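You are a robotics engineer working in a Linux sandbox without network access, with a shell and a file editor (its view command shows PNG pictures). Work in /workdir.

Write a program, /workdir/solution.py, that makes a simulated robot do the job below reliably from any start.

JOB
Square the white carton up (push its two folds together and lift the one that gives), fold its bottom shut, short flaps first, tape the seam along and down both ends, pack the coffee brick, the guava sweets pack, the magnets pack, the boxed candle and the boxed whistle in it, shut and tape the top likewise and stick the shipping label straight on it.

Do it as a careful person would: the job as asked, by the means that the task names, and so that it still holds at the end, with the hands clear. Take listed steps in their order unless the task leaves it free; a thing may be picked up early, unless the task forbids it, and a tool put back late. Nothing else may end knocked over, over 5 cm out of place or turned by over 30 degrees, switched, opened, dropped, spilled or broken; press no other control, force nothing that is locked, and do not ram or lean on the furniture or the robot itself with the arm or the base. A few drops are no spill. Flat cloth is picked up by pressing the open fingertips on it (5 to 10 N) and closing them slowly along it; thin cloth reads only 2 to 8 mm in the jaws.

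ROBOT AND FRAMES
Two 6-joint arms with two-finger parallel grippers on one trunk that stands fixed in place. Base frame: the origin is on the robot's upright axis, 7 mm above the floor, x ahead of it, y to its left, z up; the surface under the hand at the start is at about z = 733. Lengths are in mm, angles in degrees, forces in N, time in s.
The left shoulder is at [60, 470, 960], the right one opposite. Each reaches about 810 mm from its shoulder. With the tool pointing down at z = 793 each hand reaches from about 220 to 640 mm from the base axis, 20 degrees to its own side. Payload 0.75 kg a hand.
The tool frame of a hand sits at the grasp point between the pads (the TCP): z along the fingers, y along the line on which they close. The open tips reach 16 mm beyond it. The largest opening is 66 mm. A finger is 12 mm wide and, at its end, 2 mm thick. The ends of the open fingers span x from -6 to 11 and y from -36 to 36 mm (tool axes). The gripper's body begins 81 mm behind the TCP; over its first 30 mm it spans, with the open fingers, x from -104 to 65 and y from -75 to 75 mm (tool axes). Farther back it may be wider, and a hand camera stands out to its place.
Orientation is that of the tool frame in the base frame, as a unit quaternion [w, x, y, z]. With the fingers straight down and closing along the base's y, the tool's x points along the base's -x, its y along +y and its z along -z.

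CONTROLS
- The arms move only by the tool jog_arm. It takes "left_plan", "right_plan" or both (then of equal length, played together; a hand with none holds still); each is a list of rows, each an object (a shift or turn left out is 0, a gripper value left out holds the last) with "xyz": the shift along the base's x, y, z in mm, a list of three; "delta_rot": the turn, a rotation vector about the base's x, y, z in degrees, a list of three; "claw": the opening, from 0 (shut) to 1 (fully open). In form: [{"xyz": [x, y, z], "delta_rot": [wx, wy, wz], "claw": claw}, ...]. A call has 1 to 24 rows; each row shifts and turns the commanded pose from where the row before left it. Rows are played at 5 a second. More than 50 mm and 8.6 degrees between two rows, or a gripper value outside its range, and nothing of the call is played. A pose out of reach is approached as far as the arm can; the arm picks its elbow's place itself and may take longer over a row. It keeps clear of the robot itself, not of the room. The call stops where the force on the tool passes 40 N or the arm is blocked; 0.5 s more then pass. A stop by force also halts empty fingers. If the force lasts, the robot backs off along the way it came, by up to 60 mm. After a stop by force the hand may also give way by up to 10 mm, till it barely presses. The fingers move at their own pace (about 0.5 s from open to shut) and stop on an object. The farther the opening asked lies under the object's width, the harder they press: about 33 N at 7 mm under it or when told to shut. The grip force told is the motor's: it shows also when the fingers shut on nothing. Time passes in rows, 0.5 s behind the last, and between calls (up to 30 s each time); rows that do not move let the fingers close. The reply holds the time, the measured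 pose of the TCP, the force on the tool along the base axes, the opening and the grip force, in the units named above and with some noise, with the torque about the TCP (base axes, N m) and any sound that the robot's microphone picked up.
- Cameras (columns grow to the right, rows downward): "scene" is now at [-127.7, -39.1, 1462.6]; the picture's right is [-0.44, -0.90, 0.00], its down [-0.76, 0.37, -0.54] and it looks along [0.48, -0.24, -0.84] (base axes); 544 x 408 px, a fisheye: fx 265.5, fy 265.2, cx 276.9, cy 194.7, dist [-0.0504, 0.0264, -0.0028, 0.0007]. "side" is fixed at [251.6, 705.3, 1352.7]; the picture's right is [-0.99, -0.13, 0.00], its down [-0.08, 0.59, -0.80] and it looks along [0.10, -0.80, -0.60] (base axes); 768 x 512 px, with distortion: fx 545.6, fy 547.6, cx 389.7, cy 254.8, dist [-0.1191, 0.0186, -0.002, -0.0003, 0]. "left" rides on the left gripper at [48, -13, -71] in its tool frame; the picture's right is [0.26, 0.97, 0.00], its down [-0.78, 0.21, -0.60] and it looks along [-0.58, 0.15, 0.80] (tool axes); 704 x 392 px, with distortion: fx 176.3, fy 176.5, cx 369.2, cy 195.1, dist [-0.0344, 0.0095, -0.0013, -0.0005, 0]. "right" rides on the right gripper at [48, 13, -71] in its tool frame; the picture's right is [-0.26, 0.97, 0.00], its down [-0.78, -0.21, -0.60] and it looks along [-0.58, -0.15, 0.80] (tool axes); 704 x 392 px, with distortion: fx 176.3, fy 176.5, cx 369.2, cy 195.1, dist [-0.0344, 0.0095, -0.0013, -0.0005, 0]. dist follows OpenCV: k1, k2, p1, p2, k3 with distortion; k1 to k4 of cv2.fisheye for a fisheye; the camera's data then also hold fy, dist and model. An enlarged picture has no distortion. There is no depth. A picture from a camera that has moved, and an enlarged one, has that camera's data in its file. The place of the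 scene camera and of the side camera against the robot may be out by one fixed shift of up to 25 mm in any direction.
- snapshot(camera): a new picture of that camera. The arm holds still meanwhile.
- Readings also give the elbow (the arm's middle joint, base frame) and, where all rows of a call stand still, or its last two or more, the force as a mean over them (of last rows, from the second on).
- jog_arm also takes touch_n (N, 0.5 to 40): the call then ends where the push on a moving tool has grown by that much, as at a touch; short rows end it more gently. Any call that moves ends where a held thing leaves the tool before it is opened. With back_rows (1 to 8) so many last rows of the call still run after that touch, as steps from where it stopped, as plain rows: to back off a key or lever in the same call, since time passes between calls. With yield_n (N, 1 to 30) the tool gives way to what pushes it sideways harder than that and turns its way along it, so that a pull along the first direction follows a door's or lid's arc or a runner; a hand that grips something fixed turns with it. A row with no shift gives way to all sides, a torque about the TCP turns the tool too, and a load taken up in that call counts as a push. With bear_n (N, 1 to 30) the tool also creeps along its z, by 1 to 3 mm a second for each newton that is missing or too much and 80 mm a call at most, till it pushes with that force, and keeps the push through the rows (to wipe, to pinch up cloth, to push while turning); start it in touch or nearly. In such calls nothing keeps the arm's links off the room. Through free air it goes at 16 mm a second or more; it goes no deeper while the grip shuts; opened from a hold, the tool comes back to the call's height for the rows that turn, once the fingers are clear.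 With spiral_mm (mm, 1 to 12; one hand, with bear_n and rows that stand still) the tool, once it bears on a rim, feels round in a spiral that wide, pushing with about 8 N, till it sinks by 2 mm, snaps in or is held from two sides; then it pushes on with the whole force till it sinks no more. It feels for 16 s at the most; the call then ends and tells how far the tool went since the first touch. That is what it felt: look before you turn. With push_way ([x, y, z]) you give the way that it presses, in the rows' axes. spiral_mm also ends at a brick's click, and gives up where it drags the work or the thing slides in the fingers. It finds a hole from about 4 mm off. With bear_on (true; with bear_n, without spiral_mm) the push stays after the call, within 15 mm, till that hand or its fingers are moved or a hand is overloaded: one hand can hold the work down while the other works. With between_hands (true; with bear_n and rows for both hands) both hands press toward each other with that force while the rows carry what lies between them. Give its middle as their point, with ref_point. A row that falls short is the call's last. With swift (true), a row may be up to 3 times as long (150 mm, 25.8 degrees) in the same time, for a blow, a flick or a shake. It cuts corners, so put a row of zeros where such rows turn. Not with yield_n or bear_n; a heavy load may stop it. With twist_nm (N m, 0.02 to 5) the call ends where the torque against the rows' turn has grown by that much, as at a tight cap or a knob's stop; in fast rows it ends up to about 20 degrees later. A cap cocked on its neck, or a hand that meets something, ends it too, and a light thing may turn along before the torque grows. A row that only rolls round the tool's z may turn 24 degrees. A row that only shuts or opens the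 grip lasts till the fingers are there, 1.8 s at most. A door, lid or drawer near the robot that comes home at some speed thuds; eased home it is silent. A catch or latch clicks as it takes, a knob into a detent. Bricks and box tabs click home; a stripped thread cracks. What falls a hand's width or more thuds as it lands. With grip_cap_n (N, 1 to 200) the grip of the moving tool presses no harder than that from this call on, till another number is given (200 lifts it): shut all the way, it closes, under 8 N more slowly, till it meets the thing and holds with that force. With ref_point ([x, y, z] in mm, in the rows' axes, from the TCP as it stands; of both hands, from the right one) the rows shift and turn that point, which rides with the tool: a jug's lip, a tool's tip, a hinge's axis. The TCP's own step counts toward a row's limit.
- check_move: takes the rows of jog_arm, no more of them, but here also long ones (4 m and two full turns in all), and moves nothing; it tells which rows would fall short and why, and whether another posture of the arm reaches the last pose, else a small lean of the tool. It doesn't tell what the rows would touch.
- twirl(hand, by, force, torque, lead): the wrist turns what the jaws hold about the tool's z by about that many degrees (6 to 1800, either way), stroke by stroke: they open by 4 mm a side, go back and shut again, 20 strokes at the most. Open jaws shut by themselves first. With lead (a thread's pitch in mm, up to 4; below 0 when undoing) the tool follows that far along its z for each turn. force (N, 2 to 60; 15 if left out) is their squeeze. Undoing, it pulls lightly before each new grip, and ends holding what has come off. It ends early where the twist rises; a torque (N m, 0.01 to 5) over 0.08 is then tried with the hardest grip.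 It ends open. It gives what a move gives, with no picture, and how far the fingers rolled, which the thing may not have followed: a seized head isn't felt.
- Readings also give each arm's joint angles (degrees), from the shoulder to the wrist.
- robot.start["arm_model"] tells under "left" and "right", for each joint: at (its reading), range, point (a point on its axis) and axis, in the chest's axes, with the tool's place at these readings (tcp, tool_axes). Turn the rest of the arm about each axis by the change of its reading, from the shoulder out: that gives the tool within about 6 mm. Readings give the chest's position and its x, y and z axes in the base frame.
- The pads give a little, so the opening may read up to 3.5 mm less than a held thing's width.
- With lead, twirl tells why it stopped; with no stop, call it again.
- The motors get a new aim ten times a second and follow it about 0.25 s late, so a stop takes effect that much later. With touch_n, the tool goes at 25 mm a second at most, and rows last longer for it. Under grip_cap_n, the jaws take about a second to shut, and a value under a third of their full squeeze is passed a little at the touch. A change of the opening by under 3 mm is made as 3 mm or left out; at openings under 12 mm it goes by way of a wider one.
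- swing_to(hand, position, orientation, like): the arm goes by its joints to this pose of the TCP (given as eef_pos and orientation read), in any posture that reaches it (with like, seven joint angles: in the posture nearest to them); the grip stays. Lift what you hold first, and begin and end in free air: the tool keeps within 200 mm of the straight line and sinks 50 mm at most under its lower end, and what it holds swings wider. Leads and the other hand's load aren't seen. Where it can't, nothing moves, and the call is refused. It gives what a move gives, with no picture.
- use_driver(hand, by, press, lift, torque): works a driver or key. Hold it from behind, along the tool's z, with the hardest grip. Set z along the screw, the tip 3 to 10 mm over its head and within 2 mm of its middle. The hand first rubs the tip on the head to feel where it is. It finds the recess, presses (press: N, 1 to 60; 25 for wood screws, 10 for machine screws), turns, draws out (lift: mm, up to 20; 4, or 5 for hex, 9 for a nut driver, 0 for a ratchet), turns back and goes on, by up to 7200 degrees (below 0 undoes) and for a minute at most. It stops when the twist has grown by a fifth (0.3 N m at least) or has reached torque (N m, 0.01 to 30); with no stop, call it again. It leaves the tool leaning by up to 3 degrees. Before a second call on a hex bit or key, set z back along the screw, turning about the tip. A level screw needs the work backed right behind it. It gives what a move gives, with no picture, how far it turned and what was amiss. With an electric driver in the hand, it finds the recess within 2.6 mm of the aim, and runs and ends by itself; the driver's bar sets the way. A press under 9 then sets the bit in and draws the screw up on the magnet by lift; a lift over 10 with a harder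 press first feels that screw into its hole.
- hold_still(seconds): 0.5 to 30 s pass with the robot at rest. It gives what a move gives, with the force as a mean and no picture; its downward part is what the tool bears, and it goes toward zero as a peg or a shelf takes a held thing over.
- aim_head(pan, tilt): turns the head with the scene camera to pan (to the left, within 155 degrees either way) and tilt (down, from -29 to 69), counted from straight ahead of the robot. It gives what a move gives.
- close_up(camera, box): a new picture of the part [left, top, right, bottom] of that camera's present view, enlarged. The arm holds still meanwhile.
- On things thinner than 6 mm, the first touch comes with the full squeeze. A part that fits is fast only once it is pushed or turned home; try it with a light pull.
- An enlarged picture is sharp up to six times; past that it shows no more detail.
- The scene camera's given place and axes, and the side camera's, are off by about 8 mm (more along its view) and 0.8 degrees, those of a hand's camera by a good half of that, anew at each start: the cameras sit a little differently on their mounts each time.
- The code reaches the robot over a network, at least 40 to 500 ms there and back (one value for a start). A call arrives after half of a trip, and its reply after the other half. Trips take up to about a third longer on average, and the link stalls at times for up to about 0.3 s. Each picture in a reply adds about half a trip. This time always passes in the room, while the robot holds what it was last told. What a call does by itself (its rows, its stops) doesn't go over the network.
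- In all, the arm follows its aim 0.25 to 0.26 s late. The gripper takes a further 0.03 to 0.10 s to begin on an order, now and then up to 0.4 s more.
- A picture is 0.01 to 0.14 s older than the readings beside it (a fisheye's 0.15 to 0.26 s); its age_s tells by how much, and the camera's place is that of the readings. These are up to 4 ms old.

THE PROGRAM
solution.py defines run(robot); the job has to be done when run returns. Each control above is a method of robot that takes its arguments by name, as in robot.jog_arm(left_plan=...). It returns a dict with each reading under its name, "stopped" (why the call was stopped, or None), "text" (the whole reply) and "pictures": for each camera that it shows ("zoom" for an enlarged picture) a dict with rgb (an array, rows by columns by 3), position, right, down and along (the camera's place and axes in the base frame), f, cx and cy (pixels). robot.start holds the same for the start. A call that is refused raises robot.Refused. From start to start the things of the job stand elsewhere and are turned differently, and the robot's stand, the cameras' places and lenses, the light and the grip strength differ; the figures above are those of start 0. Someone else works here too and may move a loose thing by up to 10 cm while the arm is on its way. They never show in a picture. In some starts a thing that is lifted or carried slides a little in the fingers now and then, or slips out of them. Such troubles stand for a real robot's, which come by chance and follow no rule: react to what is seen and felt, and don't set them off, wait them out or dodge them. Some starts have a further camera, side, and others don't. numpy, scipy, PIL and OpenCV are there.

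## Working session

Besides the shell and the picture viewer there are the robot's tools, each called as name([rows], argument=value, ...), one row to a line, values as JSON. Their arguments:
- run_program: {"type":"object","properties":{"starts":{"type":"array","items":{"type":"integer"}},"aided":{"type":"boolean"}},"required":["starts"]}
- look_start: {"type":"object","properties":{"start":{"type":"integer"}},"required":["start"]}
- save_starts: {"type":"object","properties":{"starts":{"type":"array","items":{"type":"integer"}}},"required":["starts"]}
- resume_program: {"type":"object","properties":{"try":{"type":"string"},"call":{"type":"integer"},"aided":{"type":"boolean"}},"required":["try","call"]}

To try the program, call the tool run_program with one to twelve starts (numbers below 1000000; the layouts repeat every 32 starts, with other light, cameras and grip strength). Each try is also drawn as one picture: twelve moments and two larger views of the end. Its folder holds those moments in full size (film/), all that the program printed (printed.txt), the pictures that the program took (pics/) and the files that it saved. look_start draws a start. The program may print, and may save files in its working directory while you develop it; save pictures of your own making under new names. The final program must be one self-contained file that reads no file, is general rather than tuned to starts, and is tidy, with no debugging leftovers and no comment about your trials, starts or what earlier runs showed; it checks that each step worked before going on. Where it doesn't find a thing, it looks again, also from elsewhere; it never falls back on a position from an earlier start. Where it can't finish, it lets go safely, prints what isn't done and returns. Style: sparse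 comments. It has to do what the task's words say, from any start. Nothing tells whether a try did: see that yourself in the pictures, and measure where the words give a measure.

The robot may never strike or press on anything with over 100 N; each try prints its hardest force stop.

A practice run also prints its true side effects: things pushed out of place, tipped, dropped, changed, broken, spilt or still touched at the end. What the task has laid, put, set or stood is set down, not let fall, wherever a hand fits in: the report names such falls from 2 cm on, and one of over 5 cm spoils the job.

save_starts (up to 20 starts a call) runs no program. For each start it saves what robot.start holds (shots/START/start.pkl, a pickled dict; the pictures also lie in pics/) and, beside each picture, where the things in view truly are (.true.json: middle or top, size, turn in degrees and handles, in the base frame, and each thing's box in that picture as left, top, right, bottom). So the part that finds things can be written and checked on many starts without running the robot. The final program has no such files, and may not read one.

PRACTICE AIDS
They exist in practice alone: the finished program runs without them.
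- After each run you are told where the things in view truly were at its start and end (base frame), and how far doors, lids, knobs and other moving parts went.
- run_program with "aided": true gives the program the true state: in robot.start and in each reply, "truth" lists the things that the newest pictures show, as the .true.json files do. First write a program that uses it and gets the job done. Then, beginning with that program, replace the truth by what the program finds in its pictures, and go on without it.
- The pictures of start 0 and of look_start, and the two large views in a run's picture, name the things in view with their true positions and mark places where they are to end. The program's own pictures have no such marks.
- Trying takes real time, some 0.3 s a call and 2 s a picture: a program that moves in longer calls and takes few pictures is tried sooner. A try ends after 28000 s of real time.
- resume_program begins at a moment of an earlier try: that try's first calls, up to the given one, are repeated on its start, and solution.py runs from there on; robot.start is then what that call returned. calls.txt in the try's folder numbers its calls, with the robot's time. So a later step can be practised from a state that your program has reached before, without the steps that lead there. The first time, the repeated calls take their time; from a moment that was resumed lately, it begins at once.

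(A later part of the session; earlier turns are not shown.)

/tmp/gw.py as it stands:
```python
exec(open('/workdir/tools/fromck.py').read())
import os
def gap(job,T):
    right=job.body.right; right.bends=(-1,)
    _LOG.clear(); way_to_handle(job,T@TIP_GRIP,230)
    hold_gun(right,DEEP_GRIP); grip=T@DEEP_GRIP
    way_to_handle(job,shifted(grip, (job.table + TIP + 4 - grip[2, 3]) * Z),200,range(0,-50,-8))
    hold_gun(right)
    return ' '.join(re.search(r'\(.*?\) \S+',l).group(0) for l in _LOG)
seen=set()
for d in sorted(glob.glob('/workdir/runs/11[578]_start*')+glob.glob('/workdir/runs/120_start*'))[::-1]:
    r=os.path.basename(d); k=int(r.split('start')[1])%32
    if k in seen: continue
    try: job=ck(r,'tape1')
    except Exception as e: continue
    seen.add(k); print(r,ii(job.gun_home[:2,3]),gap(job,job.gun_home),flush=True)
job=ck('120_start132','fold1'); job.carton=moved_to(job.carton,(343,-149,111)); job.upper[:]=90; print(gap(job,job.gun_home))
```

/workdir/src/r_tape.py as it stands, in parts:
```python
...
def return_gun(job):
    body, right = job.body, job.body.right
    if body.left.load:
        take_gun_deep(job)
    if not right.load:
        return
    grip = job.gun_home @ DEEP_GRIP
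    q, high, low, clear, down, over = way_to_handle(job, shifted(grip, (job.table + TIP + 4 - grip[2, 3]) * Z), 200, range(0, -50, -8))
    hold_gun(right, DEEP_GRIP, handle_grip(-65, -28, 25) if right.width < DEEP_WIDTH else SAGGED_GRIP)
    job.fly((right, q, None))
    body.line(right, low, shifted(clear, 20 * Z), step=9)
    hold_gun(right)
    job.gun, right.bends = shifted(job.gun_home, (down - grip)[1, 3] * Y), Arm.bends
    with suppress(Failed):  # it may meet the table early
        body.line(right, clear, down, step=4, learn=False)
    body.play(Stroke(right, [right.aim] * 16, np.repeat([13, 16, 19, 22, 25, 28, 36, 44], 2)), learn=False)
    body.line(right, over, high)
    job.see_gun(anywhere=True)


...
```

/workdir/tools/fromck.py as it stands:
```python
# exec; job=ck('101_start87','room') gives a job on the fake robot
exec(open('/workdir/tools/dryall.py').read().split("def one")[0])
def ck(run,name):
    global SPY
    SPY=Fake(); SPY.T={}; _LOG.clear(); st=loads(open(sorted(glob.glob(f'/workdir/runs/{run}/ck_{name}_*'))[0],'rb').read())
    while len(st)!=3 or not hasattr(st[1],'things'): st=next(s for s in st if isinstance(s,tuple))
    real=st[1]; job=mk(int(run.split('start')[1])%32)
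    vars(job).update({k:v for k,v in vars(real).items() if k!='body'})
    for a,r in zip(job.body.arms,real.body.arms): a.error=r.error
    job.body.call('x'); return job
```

```bash
cd /workdir && sed -i 's/200, range(0, -50, -8))/200, (0, -12, -24))/' src/r_tape.py && sed -i 's/range(0,-50,-8)/(0,-12,-24)/' /tmp/gw.py && python3 /tmp/gw.py | grep -v "0) 1[0-9]\...$"; cat src/b_arm.py
```

```text
120_start148 (496 -355) (12, 0) 7.25 (-12, -12) 9.66
120_start135 (349 -433) (-12, 0) 8.14 (-12, -12) 4.05
118_start138 (497 -351) (12, 0) 10.06 (-12, -12) 12.27
117_start108 (299 -621) (12, 0) -4.15 (18, -24) 3.22
115_start119 (341 -450) (-12, 0) 5.64 (12, -24) 1.28
(12, 0) 7.88 (12, 0) 7.65
# ---------------------------------------------------------------- arms

ELBOW = vec(59.55, 0, 300)
UPPER_ARM, FOREARM, HAND = norm(ELBOW), 300.0, 199.7
REACH = 594.0
JOINT_MIN = vec(-170, -100, 28, -171, -101, -171)
JOINT_MAX = vec(170, 69, 174, 171, 122, 171)
DEAD_BAND = vec(0.16, 0.97, 0.42, 0.12, 0.2, 0.15)
STIFFNESS = vec(2.5, 4.5, 4.0, 1.2, 1.5, 0.4)  # N m per degree
SAFE_BURDEN = 9.1
TIP = 16.0
OPENING = 66.0


class Arm:
    """Kinematics of one arm. Poses and joints are true ones; the motors read them `error` short."""

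    held = np.zeros((0, 4))
    opening = OPENING
    strain = rested = 0
    bends = (1, -1)

    def __init__(self, name, reply):
        self.name = name
        self.side = 1 if name == "left" else -1
        self.shoulder = vec(60, 470 * self.side, 960)
        self.error = np.zeros(6)
        self.mount = np.zeros(6)
        self.lean = np.zeros(6)
        self.load = None
        self.read(reply)
        self.command = self.forward(self.q + self.sag(self.q))
        self.aim = self.q

    def read(self, reply):
        w, x, y, z = reply[self.name + "_orientation"]
        self.read_pose = pose(reply[self.name + "_eef_pos"], Rotation.from_quat([x, y, z, w]).as_matrix())
        q = np.delete(reply[self.name + "_joint angles"], 2)
        J = self.jacobian(q)[:3]
        miss = self.read_pose[:3, 3] - self.forward(q)[:3, 3]
        self.read_q = q + J.T @ np.linalg.solve(J @ J.T + np.eye(3), miss)
        self.width = reply[self.name + "_gripper_width"]
        self.force = np.array(reply[self.name + "_force"])

    @property
    def q(self):
        return self.read_q + self.error

    @property
    def pose(self):
        return self.forward(self.q)

    @property
    def target(self):
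        return self.forward(self.aim)

    def chain(self, q):
        s, q = -self.side, np.transpose(q)
        waist = rz(s * q[0])
        elbow = self.shoulder + waist @ ry(q[1]) @ ELBOW
        forearm = waist @ ry(q[1] + q[2]) @ rz(s * q[3])
        wrist = elbow + FOREARM * forearm[..., 2]
        T = np.zeros(q.shape[1:] + (4, 4)) + np.eye(4)
        T[..., :3, :3] = forearm @ ry(q[4]) @ rz(s * q[5])
        T[..., :3, 3] = wrist + HAND * T[..., :3, 2]
        return waist, elbow, forearm, wrist, T

    def forward(self, q):
        return self.chain(q)[4]

    def jacobian(self, q):
        """Shift (mm) and turn (degrees) of the tool for one degree of each joint."""
        waist, elbow, forearm, wrist, T = self.chain(q)
        s = -self.side
        about = np.array([s * Z, waist[:, 1], waist[:, 1], s * forearm[:, 2], forearm[:, 1], s * T[:3, 2]])
        levers = T[:3, 3] - np.array([self.shoulder, self.shoulder, elbow, wrist, wrist, wrist])
        return np.c_[np.radians(np.cross(about, levers)), about].T

    def joints(self, poses, bend):
        """Joints for poses with the wrist bent one way, or None if one is out of reach."""
        s, T = -self.side, np.array(poses)
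        w = T[:, :3, 3] - HAND * T[:, :3, 2] - self.shoulder
        d = norm(w, axis=1)
        if d.max() > REACH:
            return None
        slope = acos(w[:, 2] / d)
        lift = acos((UPPER_ARM**2 + d * d - FOREARM**2) / (2 * UPPER_ARM * d))
        drop = acos((FOREARM**2 + d * d - UPPER_ARM**2) / (2 * FOREARM * d))
        shoulder = slope - lift - atan2(ELBOW[0], ELBOW[2])
        M = np.moveaxis(ry(-slope - drop) @ rz(-heading(w.T)) @ T[:, :3, :3], 0, 2)
        q = np.stack([s * heading(w.T), shoulder, slope + drop - shoulder, s * atan2(bend * M[1, 2], bend * M[0, 2]),
                      bend * acos(M[2, 2]), s * atan2(bend * M[2, 1], -bend * M[2, 0])], 1)
        return q if self.allows(q) else None

    def allows(self, q):
        return np.all((q - self.error > JOINT_MIN) & (q - self.error < JOINT_MAX))

    def postures(self, T):
        """A hand that holds something keeps the bend of its wrist."""
        bends = [np.sign(self.aim[4])] if len(self.held) else self.bends
        return [q[0] for q in (self.joints([T], bend) for bend in bends) if q is not None]

    def track(self, poses, q=None):
        """Joints along a path of poses, or None where the arm cannot follow it."""
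        q = self.aim if q is None else q
        path = self.joints(poses, np.sign(q[4]))
        if path is None or np.abs(np.diff(path, axis=0, prepend=[q])).max() > 40 or np.abs(path[:, 4]).min() < 6:
            return None
        return path

    def sag(self, q):
        """How far the joints have to be sent on to bear the arm's own weight."""
        waist, elbow, _, wrist, T = self.chain(q)
        out = np.diff([self.shoulder, elbow, wrist, T[:3, 3]], axis=0) @ waist[:, 0] / 300
        lift = self.jacobian(q)[2]
        return vec(0, out @ [-0.9, -0.8, -0.15], out @ [0, -0.35, -0.2], 0.125 * lift[3], 0.065 * lift[4],
                   -0.25 * self.side * T[2, 1])

    def give(self, q, force, point=(0, 0, 0)):
        """How far the joints yield to a force that acts at a point of the tool."""
        lever = self.forward(q)[:3, :3] @ point
        J = self.jacobian(q)
        return (np.degrees(J[:3]).T @ force + J[3:].T @ np.cross(lever, force)) / 1000 / STIFFNESS

    def burden(self, q):
        """The moment (N m) of the arm and its load about the shoulder."""
        return -STIFFNESS[1] * (self.sag(q) + self.give(q, self.load[0] * Z, self.load[1]))[1]

    def order(self, q, push):
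        """The pose to command so that the joints come to q in spite of friction, load and push."""
        strain = np.zeros(6)
        if self.load is not None:
            strain += self.give(q, self.load[0] * Z, self.load[1])
        if push is not None:
            strain += self.give(q, push[:3], push[3:])
        self.lean = np.clip(self.lean + (q + strain - self.aim - self.strain) / (0.1 if push is None else 0.2), -1, 1)
        self.aim, self.strain = q, strain
        return self.forward(q - self.error + self.sag(q) + strain + DEAD_BAND * self.lean)

    def learn(self, gain=0.7):
        """A miss in free air tells that the commanded pose is not quite where it is taken to be, or that a joint sticks."""
        miss = gain * (self.q - self.aim)
        stuck = np.abs(self.q - self.rested) < 0.3 * np.abs(miss)
        lean = np.clip(self.lean - stuck * miss / DEAD_BAND, -1, 1)
        self.command = nudged(self.command, offset(self.target, self.forward(self.aim + miss + DEAD_BAND * (lean - self.lean))))
        self.lean, self.rested = lean, self.q


class Stroke:
    """Joints for each row of a move, with the opening (mm) and the push (force, tool point) to go with them."""

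    def __init__(self, arm, joints, width=None, push=None):
        if joints is None:
            raise Failed(f"the {arm.name} arm does not reach")
        self.arm, self.joints = arm, list(joints)
        self.widths = None if width is None else np.broadcast_to(width, len(self.joints))
        self.pushes = None if push is None else np.broadcast_to(push, (len(self.joints), 6))

    def order(self, i):
        i = min(i, len(self.joints) - 1)
        T = self.arm.order(self.joints[i], None if self.pushes is None else self.pushes[i])
        return T, None if self.widths is None else self.widths[i]


def stroke(arm, poses, width=None, push=None):
    return Stroke(arm, arm.track(poses), width, push)


def pushing(force, point=(0, 0, TIP)):
    return np.r_[force, point]


class Body:
    """The robot with its two arms and its cameras."""

    def __init__(self, robot):
        self.robot = robot
        self.left, self.right = self.arms = Arm("left", robot.start), Arm("right", robot.start)
        self.head_error, self.balance = np.zeros(6), {}
        self.views = {name: Picture(data) for name, data in robot.start["pictures"].items()}
        self.on_tool = {arm.name: inv(arm.read_pose) @ self.views[arm.name].pose for arm in self.arms}

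    def other(self, arm):
        return self.right if arm is self.left else self.left

    def call(self, control, **arguments):
        reply = getattr(self.robot, control)(**arguments)
        if "left_eef_pos" in reply:
            for arm in self.arms:
                arm.read(reply)
        return reply

    def move(self, control, arms, **arguments):
        try:
            reply = self.call(control, **arguments)
            trouble = reply["stopped"] or "out of reach" * ("out of reach" in reply["text"])
        except self.robot.Refused as refusal:
            trouble = f"refused: {refusal}"
        if trouble:
            for arm in arms:
                arm.command, arm.aim = arm.read_pose, arm.q
            raise Failed(f"a move was {trouble}")
        return reply

    def play(self, *strokes, learn=True, **options):
        """Plays strokes together and returns the sounds heard."""
        orders, heard = [], ""
        last = [s.arm.command for s in strokes]
        for i in range(max(len(s.joints) for s in strokes)):
            goals = [s.order(i) for s in strokes]
            steps = [offset(A, B) for A, (B, _) in zip(last, goals)]
            n = int(max(max(norm(d[:3]) / 48, norm(d[3:]) / 8.4) for d in steps)) + 1
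            orders += [[(nudged(A, d * (k + 1) / n), w) for A, d, (_, w) in zip(last, steps, goals)] for k in range(n)]
            last = [B for B, _ in goals]
        orders.append(orders[-1])
        for first in range(0, len(orders), 24):
            plans = {s.arm.name + "_plan": [self.row(s.arm, *both[k]) for both in orders[first:first + 24]]
                     for k, s in enumerate(strokes)}
            reply = self.move("jog_arm", [s.arm for s in strokes], **plans, **options)
            heard += "".join(line for line in reply["text"].splitlines() if line.startswith("heard"))
        for s in strokes:
            if learn and s.pushes is None:
                s.arm.learn()
        return heard

    @staticmethod
    def row(arm, T, width):
        d = offset(arm.command, T)
        arm.command = T
        row = {"xyz": d[:3].tolist(), "delta_rot": d[3:].tolist()}
        if width is not None:
            arm.opening = width
            row["claw"] = float(np.clip(width / OPENING, 0, 1))
        return row

    def swing(self, arm, q):
        """Takes the wrist through its straight position, which rows cannot do."""
        T = arm.command = arm.order(q, None)
        x, y, z, w = Rotation.from_matrix(T[:3, :3]).as_quat()
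        self.move("swing_to", [arm], hand=arm.name, position=T[:3, 3].tolist(), orientation=[w, x, y, z],
                  like=np.insert(q - arm.error, 2, 0).tolist())

    def settle(self, *arms, within=1.5, tries=4):
        for _ in range(tries):
            off = [a for a in arms if norm(offset(a.pose, a.target) * [1, 1, 1, 2, 2, 2]) > within]
            if not off:
                break
            self.play(*[Stroke(a, [a.aim]) for a in off])

    def touch_down(self, *arms):
        """Lowers hands that are just over something until they rest on it."""
        def resistance(arm):
            return vec(arm.force[2], (arm.pose - arm.target)[2, 3])

        limits = {a: resistance(a) + [7, 3.5] for a in arms}
        for _ in range(9):
            moving = [a for a in arms if np.all(resistance(a) < limits[a])]
            if not moving:
                break
            self.lines(*[(a, shifted(a.target, -2 * Z)) for a in moving], learn=False)

    def line(self, arm, *poses, step=25.0, turn=5.0, width=None, push=None, **options):
        return self.play(stroke(arm, through([arm.target, *poses], step, turn), width, push), **options)

    def approach(self, arm, *poses, **options):
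        """A line on which the robot may stop a little short, to keep off its platform."""
        if not succeeds(partial(self.line, arm, *poses, **options)) and norm(offset(arm.pose, poses[-1])) > 11:
            raise Failed(f"the {arm.name} hand is held up")

    def lines(self, *goals, step=25.0, **options):
        return self.play(*[stroke(arm, between(arm.target, T, step)) for arm, T in goals], **options)

    def grip(self, arm, width, **options):
        arm.opening = width
        rows = [{"claw": float(np.clip(width / OPENING, 0, 1))}] * 3
        self.call("jog_arm", **{arm.name + "_plan": rows}, **options)

    def placed(self, camera, picture):
        """Puts a picture's camera where it truly is."""
        if camera == "scene":
            picture.pose = nudged(picture.read_pose, self.head_error)
        else:
            arm = getattr(self, camera)
            picture.read_q = arm.read_q
            picture.pose = arm.pose @ nudged(self.on_tool[camera], arm.mount)
        return picture

    def snapshot(self, camera):
        self.views[camera] = Picture(self.call("snapshot", camera=camera)["pictures"][camera])
        return self.placed(camera, self.views[camera].copy())

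    def close_up(self, camera, points):
        """An enlarged picture that holds these points."""
        view = self.placed(camera, self.views[camera].copy())
        size = vec(*view.rgb.shape[1::-1])
        uv = np.clip(view.project(points), 0, size)
        half = np.maximum(np.ptp(uv, axis=0) / 2, size / 12)
        middle = np.clip((uv.min(0) + uv.max(0)) / 2, half, size - half)
        box = [int(v) for v in np.r_[middle - half, middle + half]]
        return self.placed(camera, Picture(self.call("close_up", camera=camera, box=box)["pictures"]["zoom"]))
```

```bash
cd /workdir && cat src/a_geometry.py src/c_camera.py src/d_calib.py
```

```text
"""Square up, tape, pack, close and label a carton with two soft arms. Units: mm, degrees, N."""
import itertools
from contextlib import suppress
from functools import partial

import cv2
import numpy as np
from scipy.ndimage import map_coordinates
from scipy.optimize import least_squares
from scipy.spatial.transform import Rotation

# ---------------------------------------------------------------- geometry

X, Y, Z = np.eye(3)
DOWN = np.diag([-1.0, 1.0, -1.0])
norm = np.linalg.norm


class Failed(Exception):
    pass


def succeeds(action):
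    with suppress(Failed):
        action()
        return True
    return False


def vec(*values):
    return np.array(values, float)


def unit(v):
    return np.asarray(v, float) / norm(v)


def sin(a):
    return np.sin(np.radians(a))


def cos(a):
    return np.cos(np.radians(a))


def atan2(y, x):
    return np.degrees(np.arctan2(y, x))


def acos(c):
    return np.degrees(np.arccos(np.clip(c, -1, 1)))


def wrap(a, period=360):
    return (a + period / 2) % period - period / 2


def turning(i, j, a):
    """Turns axis i toward axis j, by one angle or by each of an array."""
    R = np.zeros(np.shape(a) + (3, 3))
    R[..., i, i] = R[..., j, j] = cos(a)
    R[..., j, i] = sin(a)
    R[..., i, j] = -R[..., j, i]
    R[..., 3 - i - j, 3 - i - j] = 1
    return R


rx, ry, rz = partial(turning, 1, 2), partial(turning, 2, 0), partial(turning, 0, 1)


def rot(w):
    return cv2.Rodrigues(np.radians(np.asarray(w, float)))[0]


def rotvec(R):
    return np.degrees(cv2.Rodrigues(np.ascontiguousarray(R))[0][:, 0])


def pose(p=(0, 0, 0), R=None):
    T = np.eye(4)
    T[:3, 3] = p
    if R is not None:
        T[:3, :3] = R
    return T


def inv(T):
    return pose(-T[:3, :3].T @ T[:3, 3], T[:3, :3].T)


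def apply(T, points):
    return np.asarray(points, float) @ T[:3, :3].T + T[:3, 3]


def shifted(T, d):
    return pose(T[:3, 3] + d, T[:3, :3])


def nudged(T, x):
    return pose(T[:3, 3] + x[:3], rot(x[3:6]) @ T[:3, :3])


def offset(A, B):
    """The shift and turn that nudge pose A to pose B."""
    return np.r_[B[:3, 3] - A[:3, 3], rotvec(B[:3, :3] @ A[:3, :3].T)]


def axes(z, y):
    z = unit(z)
    x = unit(np.cross(y, z))
    return np.stack([x, np.cross(z, x), z], 1)


def heading(v):
    return atan2(v[1], v[0])


def between(A, B, step=25.0, turn=5.0):
    d = offset(A, B)
    n = int(max(norm(d[:3]) / step, norm(d[3:]) / turn)) + 1
    return [nudged(A, d * (i + 1) / n) for i in range(n)]


def through(poses, step=25.0, turn=5.0):
    return [T for A, B in zip(poses, poses[1:]) for T in between(A, B, step, turn)]


def box_corners(size):
    return np.array(list(itertools.product((-0.5, 0.5), repeat=3))) * size
# ---------------------------------------------------------------- pictures


class Picture:
    def __init__(self, data):
        self.data = data
        self.rgb = np.ascontiguousarray(data["rgb"], np.uint8)
        self.focal = vec(data["f"], data.get("fy", data["f"]))
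        self.centre = vec(data["cx"], data["cy"])
        self.dist = data.get("dist")
        R = np.stack([data["right"], data["down"], data["along"]], 1)
        self.pose = self.read_pose = pose(data["position"], rot(rotvec(R)))
        self.read_q = None
        self.balanced = self.spheres = None
        self.boxes = []

    def copy(self):
        return Picture(self.data)

    @property
    def eye(self):
        return self.pose[:3, 3]

    def project(self, points, T=None):
        c = apply(inv(self.pose if T is None else T), points)
        depth = np.maximum(c[..., 2], 1e-3)
        x, y, k = c[..., 0] / depth, c[..., 1] / depth, self.dist
        r2 = x * x + y * y
        if k is not None and self.data.get("model") == "fisheye":
            r = np.sqrt(r2) + 1e-12
            t = np.arctan(r)
            scale = t * np.polyval([k[3], k[2], k[1], k[0], 1], t * t) / r
            x, y = x * scale, y * scale
        elif k is not None:
            r2 = np.minimum(r2, 9)
            scale = np.polyval([k[4], k[1], k[0], 1], r2)
            skew = 2 * (k[2] * np.clip(y, -3, 3) + k[3] * np.clip(x, -3, 3))
            x, y = x * (scale + skew) + k[3] * r2, y * (scale + skew) + k[2] * r2
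        return np.stack([x, y], -1) * self.focal + self.centre

    def on_level(self, uv, z, T=None):
        """Where the rays through pixels of an enlarged picture meet a level plane."""
        T = self.pose if T is None else T
        xy = (np.asarray(uv, float) - self.centre) / self.focal
        rays = np.concatenate([xy, np.ones_like(xy[..., :1])], -1) @ T[:3, :3].T
        return T[:3, 3] + rays * ((z - T[2, 3]) / rays[..., 2:])

    def hidden(self, points):
        """Which points lie behind the robot or another thing."""
        rays = points.reshape(-1, 3) - self.eye
        length = norm(rays, axis=1)[:, None]
        centres, radii = self.spheres[0] - self.eye, self.spheres[1]
        distance = norm(centres, axis=1)
        along = np.float32(rays / length) @ np.float32(centres.T)
        hidden = ((along > np.sqrt(np.abs(distance**2 - radii**2))) & (along + radii / 2 < length) & (distance > radii + 12)).any(1)
        for T, size in self.boxes:
            hidden |= block(size, "", piece=9999).hit(T, self.eye, rays)[0] < 0.995
        return hidden.reshape(points.shape[:-1])

    def sample(self, points, image=None):
        uv = np.clip(self.project(points), -1e4, 1e4).astype(np.float32)
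        return cv2.remap(self.rgb if image is None else image, uv[..., 0], uv[..., 1], cv2.INTER_CUBIC)


class Plan:
    """A grid on a level plane, for views from straight above."""

    def __init__(self, z, low=(100, -750), high=(860, 620), cell=1.5):
        self.z, self.low, self.cell = z, vec(*low), cell
        rows, columns = np.indices(np.int32((vec(*high) - low) / cell))
        self.points = self.point(rows, columns)

    def point(self, row, column):
        return np.stack([self.low[0] + row * self.cell, self.low[1] + column * self.cell, 0.0 * row + self.z], -1)


def blur(image, sigma):
    return cv2.GaussianBlur(image, (0, 0), sigma)


def hsv(rgb):
    return np.moveaxis(cv2.cvtColor(rgb, cv2.COLOR_RGB2HSV).astype(float), -1, 0)
# ---------------------------------------------------------------- calibration on the table's grain

PARKED = vec(-5, -22, 104, 0, 98, 0)
SURVEY = [(30, 5, 110, 0, 60, 160), (52, 10, 115, -59, 41, 73), (18, 35, 66, 48, 100, 88), (12, 10, 120, 50, 72, -10),
          (0, 24, 80, 26, 100, -101), (61, 6, 119, -70, 61, -108)]
TABLE_PARTS = [box_corners([560, 410, 0]) + [480, y, 0] for y in (330, -70, -470)]
TIP_CORNERS = np.array([[x, y, TIP] for y in (-33.0, 33.0) for x in (8.2, -1.5)])


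def grain(picture, plan):
    """The table's grain seen from above, and where it shows."""
    view = picture.sample(plan.points)
    h, s, v = hsv(blur(view, 2))
    uv = picture.project(plan.points)
    a, b = np.gradient(uv, axis=0), np.gradient(uv, axis=1)
    sharp = np.abs(a[..., 0] * b[..., 1] - a[..., 1] * b[..., 0]) > 0.15 * plan.cell**2
    wood = (h >= 7) & (h <= 21) & (s > 55) & (s < 200) & (v > 45) & sharp
    wood = cv2.erode(wood.astype(np.float32), np.ones((7, 7)))
    light = np.log(view.astype(np.float32).sum(2) + 10)
    detail = blur(light, 0.8) - blur(light * wood, 3.5) / (blur(wood, 3.5) + 1e-4)
    return np.tanh(detail / 0.05) * wood, wood


def match_grain(picture, plan, reference, half, search, least):
    """Pairs of table points: where a patch lies by this picture, and where by the reference."""
    detail, wood = grain(picture, plan)
    cover = cv2.blur(wood, (2 * half + 1, 2 * half + 1))
    padded = np.pad(reference, search)
    pairs = []
    for i, j in itertools.product(*[range(half, n - half, 11) for n in wood.shape]):
        if cover[i, j] < 0.7:
            continue
        window = padded[i - half:i + half + 1 + 2 * search, j - half:j + half + 1 + 2 * search]
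        score = cv2.matchTemplate(window, detail[i - half:i + half + 1, j - half:j + half + 1], cv2.TM_CCORR_NORMED)
        _, top, _, (c, r) = cv2.minMaxLoc(score)
        if least < top < 0.999 and 0 < min(r, c) and max(r, c) < 2 * search:
            dr, dc = peak(*score[r - 1:r + 2, c]), peak(*score[r, c - 1:c + 2])
            pairs.append([plan.point(i, j), plan.point(i + r + dr - search, j + c + dc - search)])
    return np.array(pairs).reshape(-1, 2, 3)


def peak(before, top, after):
    return (before - after) / (2 * (before + after - 2 * top) - 1e-9)


def register(picture, plan, reference):
    """Pixels of a hand's picture with their table points in the reference, or None."""
    start, x = picture.pose, np.zeros(6)
    for half, search, least, slack, trust in ((20, 46, 0.35, 5, 3), (16, 8, 0.4, 2.5, 10), (14, 3, 0.5, 2, 100)):
        pairs = match_grain(picture, plan, reference, half, search, least)
        if len(pairs) < 20:
            return None
        model = cv2.estimateAffine2D if search > 20 else cv2.findHomography
        good = model(pairs[:, 0, :2].copy(), pairs[:, 1, :2].copy(), method=cv2.RANSAC, ransacReprojThreshold=slack)[1]
        pairs = pairs[good[:, 0] > 0]
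        if len(pairs) < 12:
            return None
        pixels, points = picture.project(pairs[:, 0]), pairs[:, 1]
        x = least_squares(lambda x: np.r_[(picture.project(points, nudged(start, x)) - pixels).ravel(),
                                          x * [1, 1, 1, 3, 3, 3] / trust], x, loss="soft_l1").x
        picture.pose = nudged(start, x)
    return (pixels, points) if len(pairs) >= 45 else None


def find_tips(pictures, tool_in_camera):
    """The corners of the open fingertips, which stay dark in all of a hand's pictures."""
    light = np.max([p.rgb.max(2) for p in pictures], 0)
    light = cv2.resize(light, None, fx=4, fy=4, interpolation=cv2.INTER_CUBIC)
    nominal = pictures[0].project(TIP_CORNERS, inv(tool_in_camera))
    u, v = np.int32(4 * nominal.mean(0))
    near = light[max(v - 150, 0):v + 150, max(u - 400, 0):u + 400]
    _, labels, stats, _ = cv2.connectedComponentsWithStats(np.uint8(light < np.percentile(near, [5, 60]) @ [0.6, 0.4]))
    rows, columns = np.nonzero((labels > 0) & (stats[labels, cv2.CC_STAT_AREA] > 30000))
    dark = (np.c_[columns, rows] - 1.5) / 4
    corners = []
    for corner, guess in zip(TIP_CORNERS, nominal):
        sx, sy = np.sign(corner[:2])
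        edges = [-sx * X, vec(0.35 * sx, 0.4 * sy * (sx > 0), -1)]
        ends = pictures[0].project(corner + np.array(edges), inv(tool_in_camera))
        outward = -unit(unit(ends[0] - guess) + unit(ends[1] - guess))
        close = dark[norm(dark - guess, axis=1) < 35]
        if len(close) < 100:
            return None
        corners.append(close[np.argsort(close @ outward)[-4:]].mean(0) + 0.5 * outward)
    return np.array(corners)


def solve_calibration(body, scene, plan, sightings, tips):
    """Fits the head camera's place, the table's height and each arm's joint and camera errors."""
    spread = np.r_[[20] * 3, [1] * 3, 30, np.tile([1, 0.7, 0.7, 2, 1.5, 2, 4, 4, 4, 0.35, 0.35, 0.35], 2)]
    sightings = [(arm, picture, pixels[::len(pixels) // 45], scene.project(points[::len(pixels) // 45]))
                 for arm, picture, pixels, points in sightings]

    def misses(x):
        own = {arm: x[7 + 12 * k:19 + 12 * k] for k, arm in enumerate(body.arms)}
        mount = {arm: nudged(body.on_tool[arm.name], own[arm][6:]) for arm in body.arms}
        out = []
        for arm, picture, pixels, in_scene in sightings:
            points = scene.on_level(in_scene, plan.z + x[6], nudged(scene.read_pose, x[:6]))
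            camera = arm.forward(picture.read_q + own[arm][:6]) @ mount[arm]
            out.append(0.5 * (picture.project(points, camera) - pixels).ravel())
        for arm, corners in tips.items():
            if corners is not None:
                out.append(2 * (body.views[arm.name].project(TIP_CORNERS, mount[arm]) - corners).ravel())
        return out

    x = np.zeros(31)
    for loss in ("soft_l1", "cauchy"):
        x = least_squares(lambda x: np.concatenate(misses(x) + [x / spread]), x, loss=loss, f_scale=2, x_scale=spread).x
    body.head_error = x[:6]
    for k, arm in enumerate(body.arms):
        arm.aim = arm.aim - arm.error + x[7 + 12 * k:13 + 12 * k]
        arm.error, arm.mount = x[7 + 12 * k:13 + 12 * k], x[13 + 12 * k:19 + 12 * k]
    return plan.z + x[6], [2 * m.std() for m in misses(x)]


def joint_line(q0, q1, step=5.0):
    weights = vec(1.3, 1.3, 1.2, 0.8, 0.8, 0.7)
    n = int(norm((q1 - q0) * weights) / step) + 1
    return [q0 + (q1 - q0) * (i + 1) / n for i in range(n)]


def white_balance(pictures):
    colours = np.concatenate([p.rgb.reshape(-1, 1, 3) for p in pictures])
    h, s, v = hsv(colours)
    return WOOD / np.median(colours[(h >= 10) & (h <= 20) & (s > 70) & (s < 170) & (v > 60)], 0)


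def calibrate(body):
    """Finds the errors of the arms and the cameras, and returns the table's height."""
    body.play(*[Stroke(a, joint_line(a.aim, PARKED), OPENING) for a in body.arms])
    body.call("aim_head", pan=0, tilt=55)
    body.call("hold_still", seconds=0.6)
    body.snapshot("scene")
    plan = Plan(741.0)
    scenes = [body.close_up("scene", part + plan.z * Z) for part in TABLE_PARTS]
    details, woods = zip(*[grain(p, plan) for p in scenes])
    reference = sum(details) / np.maximum(sum(woods), 1)
    pictures, sightings = {a: [] for a in body.arms}, []
    for q in SURVEY:
        body.play(*[Stroke(a, joint_line(a.aim, vec(*q)) + [vec(*q)] * 2) for a in body.arms])
        for arm in body.arms:
            picture = body.snapshot(arm.name)
            pictures[arm].append(picture)
            found = register(picture, plan, reference)
            if found:
                sightings.append((arm, picture, *found))
    body.play(*[Stroke(a, joint_line(a.aim, PARKED)) for a in body.arms])
    if min(sum(s[0] is a for s in sightings) for a in body.arms) < 3:
        raise Failed("the hands' cameras could not be matched to the table")
    tips = {a: find_tips(pictures[a], inv(body.on_tool[a.name])) for a in body.arms}
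    table, misses = solve_calibration(body, scenes[1], plan, sightings, tips)
    log("calib", table, [len(s[2]) for s in sightings], np.array(misses), body.head_error, body.left.error, body.right.error)
    keep("calib", body, scenes, plan.z, sightings, tips)
    body.balance = {"scene": white_balance(scenes), **{a.name: white_balance(pictures[a]) for a in body.arms}}
    return table
```

```bash
cd /workdir && sed -n 76,200p src/g_sight.py; cat src/p_flaps.py src/t_label.py
```

```text
def find_platform(pictures):
    """The arms' platform ends where its even grey gives way to the table."""
    T, size = PLATFORM
    across = np.arange(-20, 21)
    points = apply(T, size / 2 * [1, 0, 1]) + across[:, None, None] * X + np.arange(-300, 301, 4)[:, None] * Y
    changes = sum(np.abs(np.diff(np.float32(p.sample(points)), axis=0)).sum((1, 2)) for p in pictures)
    return shifted(T, across[changes.argmax()] * X), size


def find_table(picture, height):
    """Pose and size of the table's top."""
    plan = Plan(height, (0, -1000), (1100, 800), 8.0)
    T, = candidates([picture], plan, {"table": rectangle(TABLE)}, range(-30, 31), share=0.5)
    shown, seen = colour_at([picture], plan.points, "table")
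    local, limits = apply(inv(T), plan.points)[..., :2], np.array([-TABLE / 2, TABLE / 2])

    def score(limits):
        return ((shown - seen / 2) * ramp(np.minimum(local - limits[0], limits[1] - local).min(2), plan.cell)).sum()

    for edge in np.eye(4).reshape(4, 2, 2):
        limits = max((limits + edge * d for d in sorted(range(-96, 97, 4), key=abs)), key=score)
    return T @ pose([*limits.mean(0), 0]), limits[1] - limits[0]


def find_leaflet(picture, top):
    """The box of the instructions that lean at the back of the table, if they are seen."""
    lean, size = pose(133 * Z, ry(27)), vec(4, 420, 297)
    refine = partial(fit_pose, [picture], solids=[block(size, "grey", piece=24)], pivot=inv(lean))
    T = best_fit(refine(top @ pose([x, y, 0]) @ lean, spread=on_table(35, 3)) for x in (110, 170, 230) for y in range(-350, 351, 70))[0]
    T, found, seen = refine(T, spread=on_table(10, 3))
    log("leaflet", found, seen, ii(apply(inv(top), T[:3, 3])))
    return [(T, size + 12)] if found > max(20, 0.75 * seen) else []


def lying(C):
    return abs(C[2, 2]) < 0.5


def sealed(folds):
    """Only flaps that are known to be taped down are given a fold of exactly 90."""
    return bool(np.all(folds == 90))


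def skewed(C, skew, to):
    return C @ ground_frame(np.eye(4), skew) @ inv(ground_frame(np.eye(4), to)) if lying(C) else C


def seated(height, C, skew, upper, lower):
    """The state of a carton that rests at this height. Its upper end is the one that faces up or the robot."""
    if C[2, 2] < C[2, 1]:
        C, skew, upper, lower = C @ pose(R=rx(180)), -skew, lower[[0, 3, 2, 1]], 45 * np.round(upper[[0, 3, 2, 1]] / 45)
    return shifted(C, (height - lowest(carton_boxes(C, 0 * upper, lower, skew))) * Z), skew, upper, lower


def fit_carton(pictures, C, skew, upper, lower, shift=14, turn=4, bend=6):
    """Pose, skew and folds of the carton on the table near these."""
    def state(x):
        return nudged(skewed(C, skew, skew + x[3]), vec(*x[:2], 0, 0, 0, x[2])), skew + x[3], upper + x[4:] * (not sealed(upper))

    def model(x):
        T, skew, upper = state(x)
        return [part for part, _ in carton_boxes(T, upper, lower, skew)] + [T] * sealed(upper)

    upper = upper * (upper > 8)
    loose = np.where((upper > 15) & (np.abs(upper - 90) > 3), bend, 1.0) if skew < 80 else [0.1] * 4
    spread = [shift, shift, turn, 0.1 if skew > 85 else bend if lying(C) else 1.5, *loose]
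    x, found, seen = fit(pictures, CARTON_SOLIDS + [SEAM_TAPE] * sealed(upper), model, spread)
    return *state(x), lower, found, seen


def fit_flaps(pictures, C, skew, upper, lower):
    """As fit_carton, for flaps that may stand at any angle."""
    best = fit_carton(pictures, *fit_carton(pictures, C, skew, upper, lower)[:4])
    for k, proof in ((1, 6), (3, 3), (0, 3), (2, 3)) if best[1] < 45 and not sealed(upper) else ():
        if k % 2 and not lying(C) or best[2][1::2].max() < 25:
            other = best_fit(fit_carton(pictures, *best[:2], np.where(np.arange(4) == k, fold, best[2]), lower, bend=12)
                             for fold in (0, 45, 90 if k % 2 else 95))
            best = other if merit(other) > merit(best) + proof else best
    return best


def search_carton(pictures, C, skew, upper, lower):
    """As fit_flaps, for a carton that has been pushed about, has toppled or has sunk together."""
    table = lowest(carton_boxes(C, 0 * upper, lower, skew))
    states = [seated(table, C @ pose(R=rx(roll)), skew, upper, lower) for roll in (0, 90, -90) if abs(skew) < 15 or not roll]
    if lying(C) and upper[1] < 30:
        states += [(skewed(C, skew, to), to, upper * (to < 45), lower) for to in (FLAT, 60, 30, 4) if abs(to - skew) > 5]
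    for reach, step, turns in (50, 50, [0]), (180, 60, (-40, -20, 0, 20, 40)):
        moves = itertools.product(*[range(-reach, reach + 1, step)] * 2, [0], [0], [0], turns)
        fits = sorted((fit_carton(pictures, nudged(T, move), *shape, 25, 10, 10) for move in moves for T, *shape in states), key=merit)
        best = fit_flaps(pictures, *best_fit(fit_carton(pictures, *rough[:4]) for rough in fits[-6:])[:4])
        if best[4] > 0.66 * best[5]:
            break
    return best
# ---------------------------------------------------------------- folding the upper flaps

CREASED = 39


def on_flap(k, fold, place, end=1):
    """A point in the carton's frame, given as (off the flap's outer face, along its hinge, from its hinge)."""
    return apply(hinge(k, end) @ pose(R=ry(-fold)), vec(*place) + BOARD / 2 * X)


def short_flap_push(side, lean, fold, off=0):
    point = on_flap(1 - side, fold, (off, -22 * side, np.interp(fold, [90, 110], [68, 76])))
    return fingertip(point, ry(side * lean) @ rx(-20) @ rz(-90) @ DOWN, 33 * side)


def left_flap_pull(fold, off=0):
    return fingertip(on_flap(0, fold, (off, -38, np.interp(fold, [40, 90], [70, 60]))), ry(-30) @ rx(-8) @ rz(-90) @ DOWN, 33)


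def long_flap_pinch(side, pitch, fold, back=0, beyond=0):
    """The left hand takes the near long flap by its left edge, the right hand the far one by its right edge."""
    crease = pose([0, side * HALF_WIDTH, HALF_HEIGHT], rx(side * fold))
    return backed(crease @ fingertip([side * 88, 0, 60 + beyond], pointing(90 + 90 * side, pitch)), back)


def near_flap_push(fold, off=0):
    return fingertip(on_flap(1, fold, (off, -60, 53)), pointing(180, 58), -33)


def crease_short_flaps(job):
    """Both at once, so that the carton stays where it is."""
    body = job.body

    def way(arm, more):
        lean, folds = 32 + 4 * arm.side + more, np.linspace(job.upper[1 - arm.side], 90, 16)
        before = short_flap_push(arm.side, lean, folds[0], 15)
        pushes = [short_flap_push(arm.side, lean, fold) for fold in folds]
        return [job.carton @ T for T in from_above(before, 45) + pushes + [shifted(pushes[-1], 100 * Z)]]

    ways = {a: easiest(a, partial(way, a), [(-7, 0, 8)], job.room("carton"), OPENING, enough=9) for a in body.arms}
    job.fly(*[(a, q, OPENING) for a, (_, q) in ways.items()])
    job.see_carton()
    body.play(*[stroke(a, through([a.target, *way(a, *choice)], 14)) for a, (choice, _) in ways.items()])
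    job.upper[::2] = 47
    job.see_carton()


def fold_flaps(job):
    """Folds the short flaps, then the long ones, and leaves them creased."""
    body, (left, right) = job.body, job.body.arms
    near, right_flap_push = partial(long_flap_pinch, 1, 10), partial(short_flap_push, -1, 10)

    def far_way(pitch):
        return [job.carton @ long_flap_pinch(-1, pitch, *at) for at in ((first[3], 8, 42), first[3:], (35,), (70,), (70, 70))]

    def sweep(arm, way, start, end, push=None):
        folds = np.linspace(start, end, int(abs(end - start) / 5.5) + 2)
        body.play(stroke(arm, [frames[arm] @ way(a) for a in folds], push=push), learn=False)

    def line(arm, *poses, step=12):
        body.line(arm, *[frames[arm] @ T for T in poses], step=step)

    def fly(*goals):
        job.fly(*[(arm, [job.carton @ T for T in poses], width) for arm, poses, width in goals])
        job.see_carton()
        frames.update({arm: job.carton for arm, _, _ in goals})

    def pinch(arm, T):
        line(arm, T)
        body.grip(arm, 0, grip_cap_n=200)
        if not 1 < arm.width < 9:
            raise Failed(f"the {arm.name} hand missed its flap")

    if job.upper[0] < 32:
        crease_short_flaps(job)
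    first, frames = np.maximum(job.upper - [15, 0, 15, 0], 0), {}
    to_near = left, [near(first[1], 70), near(first[1]), near(35), near(70)], 50
    to_short = right, [shifted(right_flap_push(first[2], 15), 45 * Z), right_flap_push(90), left_flap_pull(first[0], 14), left_flap_pull(95)], OPENING
    fly(to_near, *[to_short] * int(first[1] < 25))
    pinch(left, near(first[1]))
    if first[1] < 25:
        line(right, right_flap_push(first[2], 15))
        sweep(right, right_flap_push, first[2], 122)
        line(right, shifted(right_flap_push(122), 140 * Z), *from_above(left_flap_pull(first[0], 14), 30), step=25)
        sweep(right, left_flap_pull, first[0], 102)
        job.upper[::2] = 95
        job.see_carton(by=fit_flaps)
        if job.upper[::2].min() < 55:
            raise Failed("a short flap stands open")
        sweep(left, near, first[1], 36)
        line(right, shifted(left_flap_pull(95), vec(-20, -5, 60)), shifted(left_flap_pull(95), vec(-70, -10, 135)), step=25)
    sweep(left, near, max(first[1], 36), 70)
    job.upper[:3] = 89, 68, 89
    (pitch,), q = easiest(right, far_way, [(10, 18, 25)], job.room("carton"), 50, enough=9)
    job.fly((right, q, 50))
    far, frames[right] = partial(long_flap_pinch, -1, pitch), job.see_carton()
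    pinch(right, far(first[3]))
    sweep(right, far, first[3], 70)
    sweep(left, near, 70, 45)
    body.grip(left, 20)
    line(left, near(45, 70))
    job.upper[1::2] = 35, 69
    fly((left, [near_flap_push(30, 25), near_flap_push(30), near_flap_push(60), near_flap_push(90)], OPENING))
    line(left, near_flap_push(30, 5))
    sweep(left, near_flap_push, 30, 68)
    body.grip(right, 14)
    line(right, far(70, 70))
    sweep(left, near_flap_push, 68, 90, pushing(-12 * Z))
    trace_flaps(job, "shut")
    line(left, shifted(near_flap_push(90), 100 * Z), step=15)
    job.upper[1::2] = 48
    job.see_carton(left, right, by=fit_flaps)
    if job.upper.min() < CREASED:
        raise Failed("the long flaps spring open too far")
# ---------------------------------------------------------------- the label

LABEL_SPOT = vec(0, 36, 0)
LABEL_PINCH = vec(-44, 0, 0)
LABEL_DROOP = 37
LABEL_CHOICES = (0, 10, -10), (22, 30), (90, -90)


def label_pinch(label, head, pitch, roll):
    """The way to the label's overhanging end, and the way on which it peels off."""
    grip = label @ fingertip(LABEL_PINCH, pointing(head, pitch, roll))
    return [shifted(grip, -back * label[:3, 0]) for back in (40, 24, 0)] + [shifted(backed(grip, 45), 75 * Z)]


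def dab(lid, x, z, lean):
    return lid @ fingertip(LABEL_SPOT + [x, 0, z], pointing(180, lean))


def dabs(lid, lean):
    return [dab(lid, x, z, lean) for x, z in ((45, 40), (45, 0), (-48, 0), (-48, 30))]


def way_to_label(job, place):
    """Score, choice and joints of the best pinch from which the label gets onto the carton at this place."""
    (left, right), lid = job.body.arms, moved_to(job.lid, place)
    boxes = job.room("carton", "label") + carton_boxes(moved_to(job.carton, place), job.upper, job.lower)
    ways = []
    for score, choice, q in ranked(right, partial(label_pinch, job.label), LABEL_CHOICES, boxes, 36):
        laid = [label_pinch(lid @ pose(LABEL_SPOT + by), *choice)[2] for by in ((16, 0, 100), (0, 0, 0), (-160, 0, 100))]
        if right.joints(laid, np.sign(q[4])) is not None and entry(left, dabs(shifted(lid, vec(12, -25, 0)), 45)) is not None:
            ways.append((min(score, 12) - abs(choice[0]) / 3 - distance_from(job.carton, place) / 100, choice, q))
    return max(ways, key=lambda way: way[0], default=(-99, None, None))


def take_label(job):
    body, (left, right) = job.body, job.body.arms
    x, y, head = place_of(job.carton)
    places = [(x, y, head)] + [(job.places["packing"][0] + 15, y, head) for y in range(-80, 131, 30)]
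    bring(job, slide_carton, max(places, key=lambda place: way_to_label(job, place)[0]), 25)
    job.park(left)
    _, choice, q = way_to_label(job, place_of(job.carton))
    log("plan label", ii(place_of(job.carton)), _, choice)
    job.fly((right, q, 36))
    *before, grip, off = label_pinch(job.see_label(right), *choice)
    for T in *before, grip:
        body.line(right, T, step=6)
        body.settle(right)
    body.grip(right, 0, grip_cap_n=200)
    job.label_grip = inv(job.label) @ grip
    right.held = np.c_[apply(inv(job.label_grip), [(-15, 0, -15), (15, 0, -35)]), (42, 42)]
    body.line(right, off, step=5, learn=False)


def over_spot(job, back, height):
    return job.lid @ pose(LABEL_SPOT + [back, 0, height]) @ job.label_grip


def lay_label(job):
    """The label's free end meets the lid first; the hand keeps hold of the other."""
    body, right, at = job.body, job.body.right, partial(over_spot, job)
    job.see_carton()
    job.fly((right, [at(-160, 100), at(16, 100), at(0, 5), at(-50, 10)], None))
    body.settle(right)
    if not succeeds(job.see_held_label) and succeeds(job.see_label):
        job.label_grip = None
        raise Failed("the label stayed on its feeder")
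    body.line(right, at(16, 100), at(16, 80), step=10)
    body.settle(right)
    job.label_laid, right.held = True, Arm.held
    body.line(right, at(16, 55), at(9, 40), at(3, 20), at(0, 7), step=4, learn=False)
    trace_label(job, "laid")


def press_label(job):
    """In dabs, since wiping would drag the carton along."""
    body, (left, right) = job.body, job.body.arms
    (lean,), q = easiest(left, partial(dabs, job.lid), [(45, 55, 65)], job.room("carton"), 44)
    at = partial(dab, job.lid, lean=lean)

    def press(x):
        body.line(left, shifted(left.target, 12 * Z), at(x, 12), at(x, 0), step=7, learn=False)
        body.play(stroke(left, [at(x, 0)] * 2, push=pushing(-8 * Z)))

    job.fly((left, q, 44))
    press(45)
    press(22)
    if not right.opening:
        body.line(right, over_spot(job, 0, 9), learn=False)
        body.grip(right, 8)
        body.line(right, over_spot(job, -32, 10), step=4, learn=False)
        body.line(right, over_spot(job, -100, 80))
    for x in (0, -24, -48):
        press(x)
    body.line(left, at(-48, 30))
    trace_label(job, "done")
```

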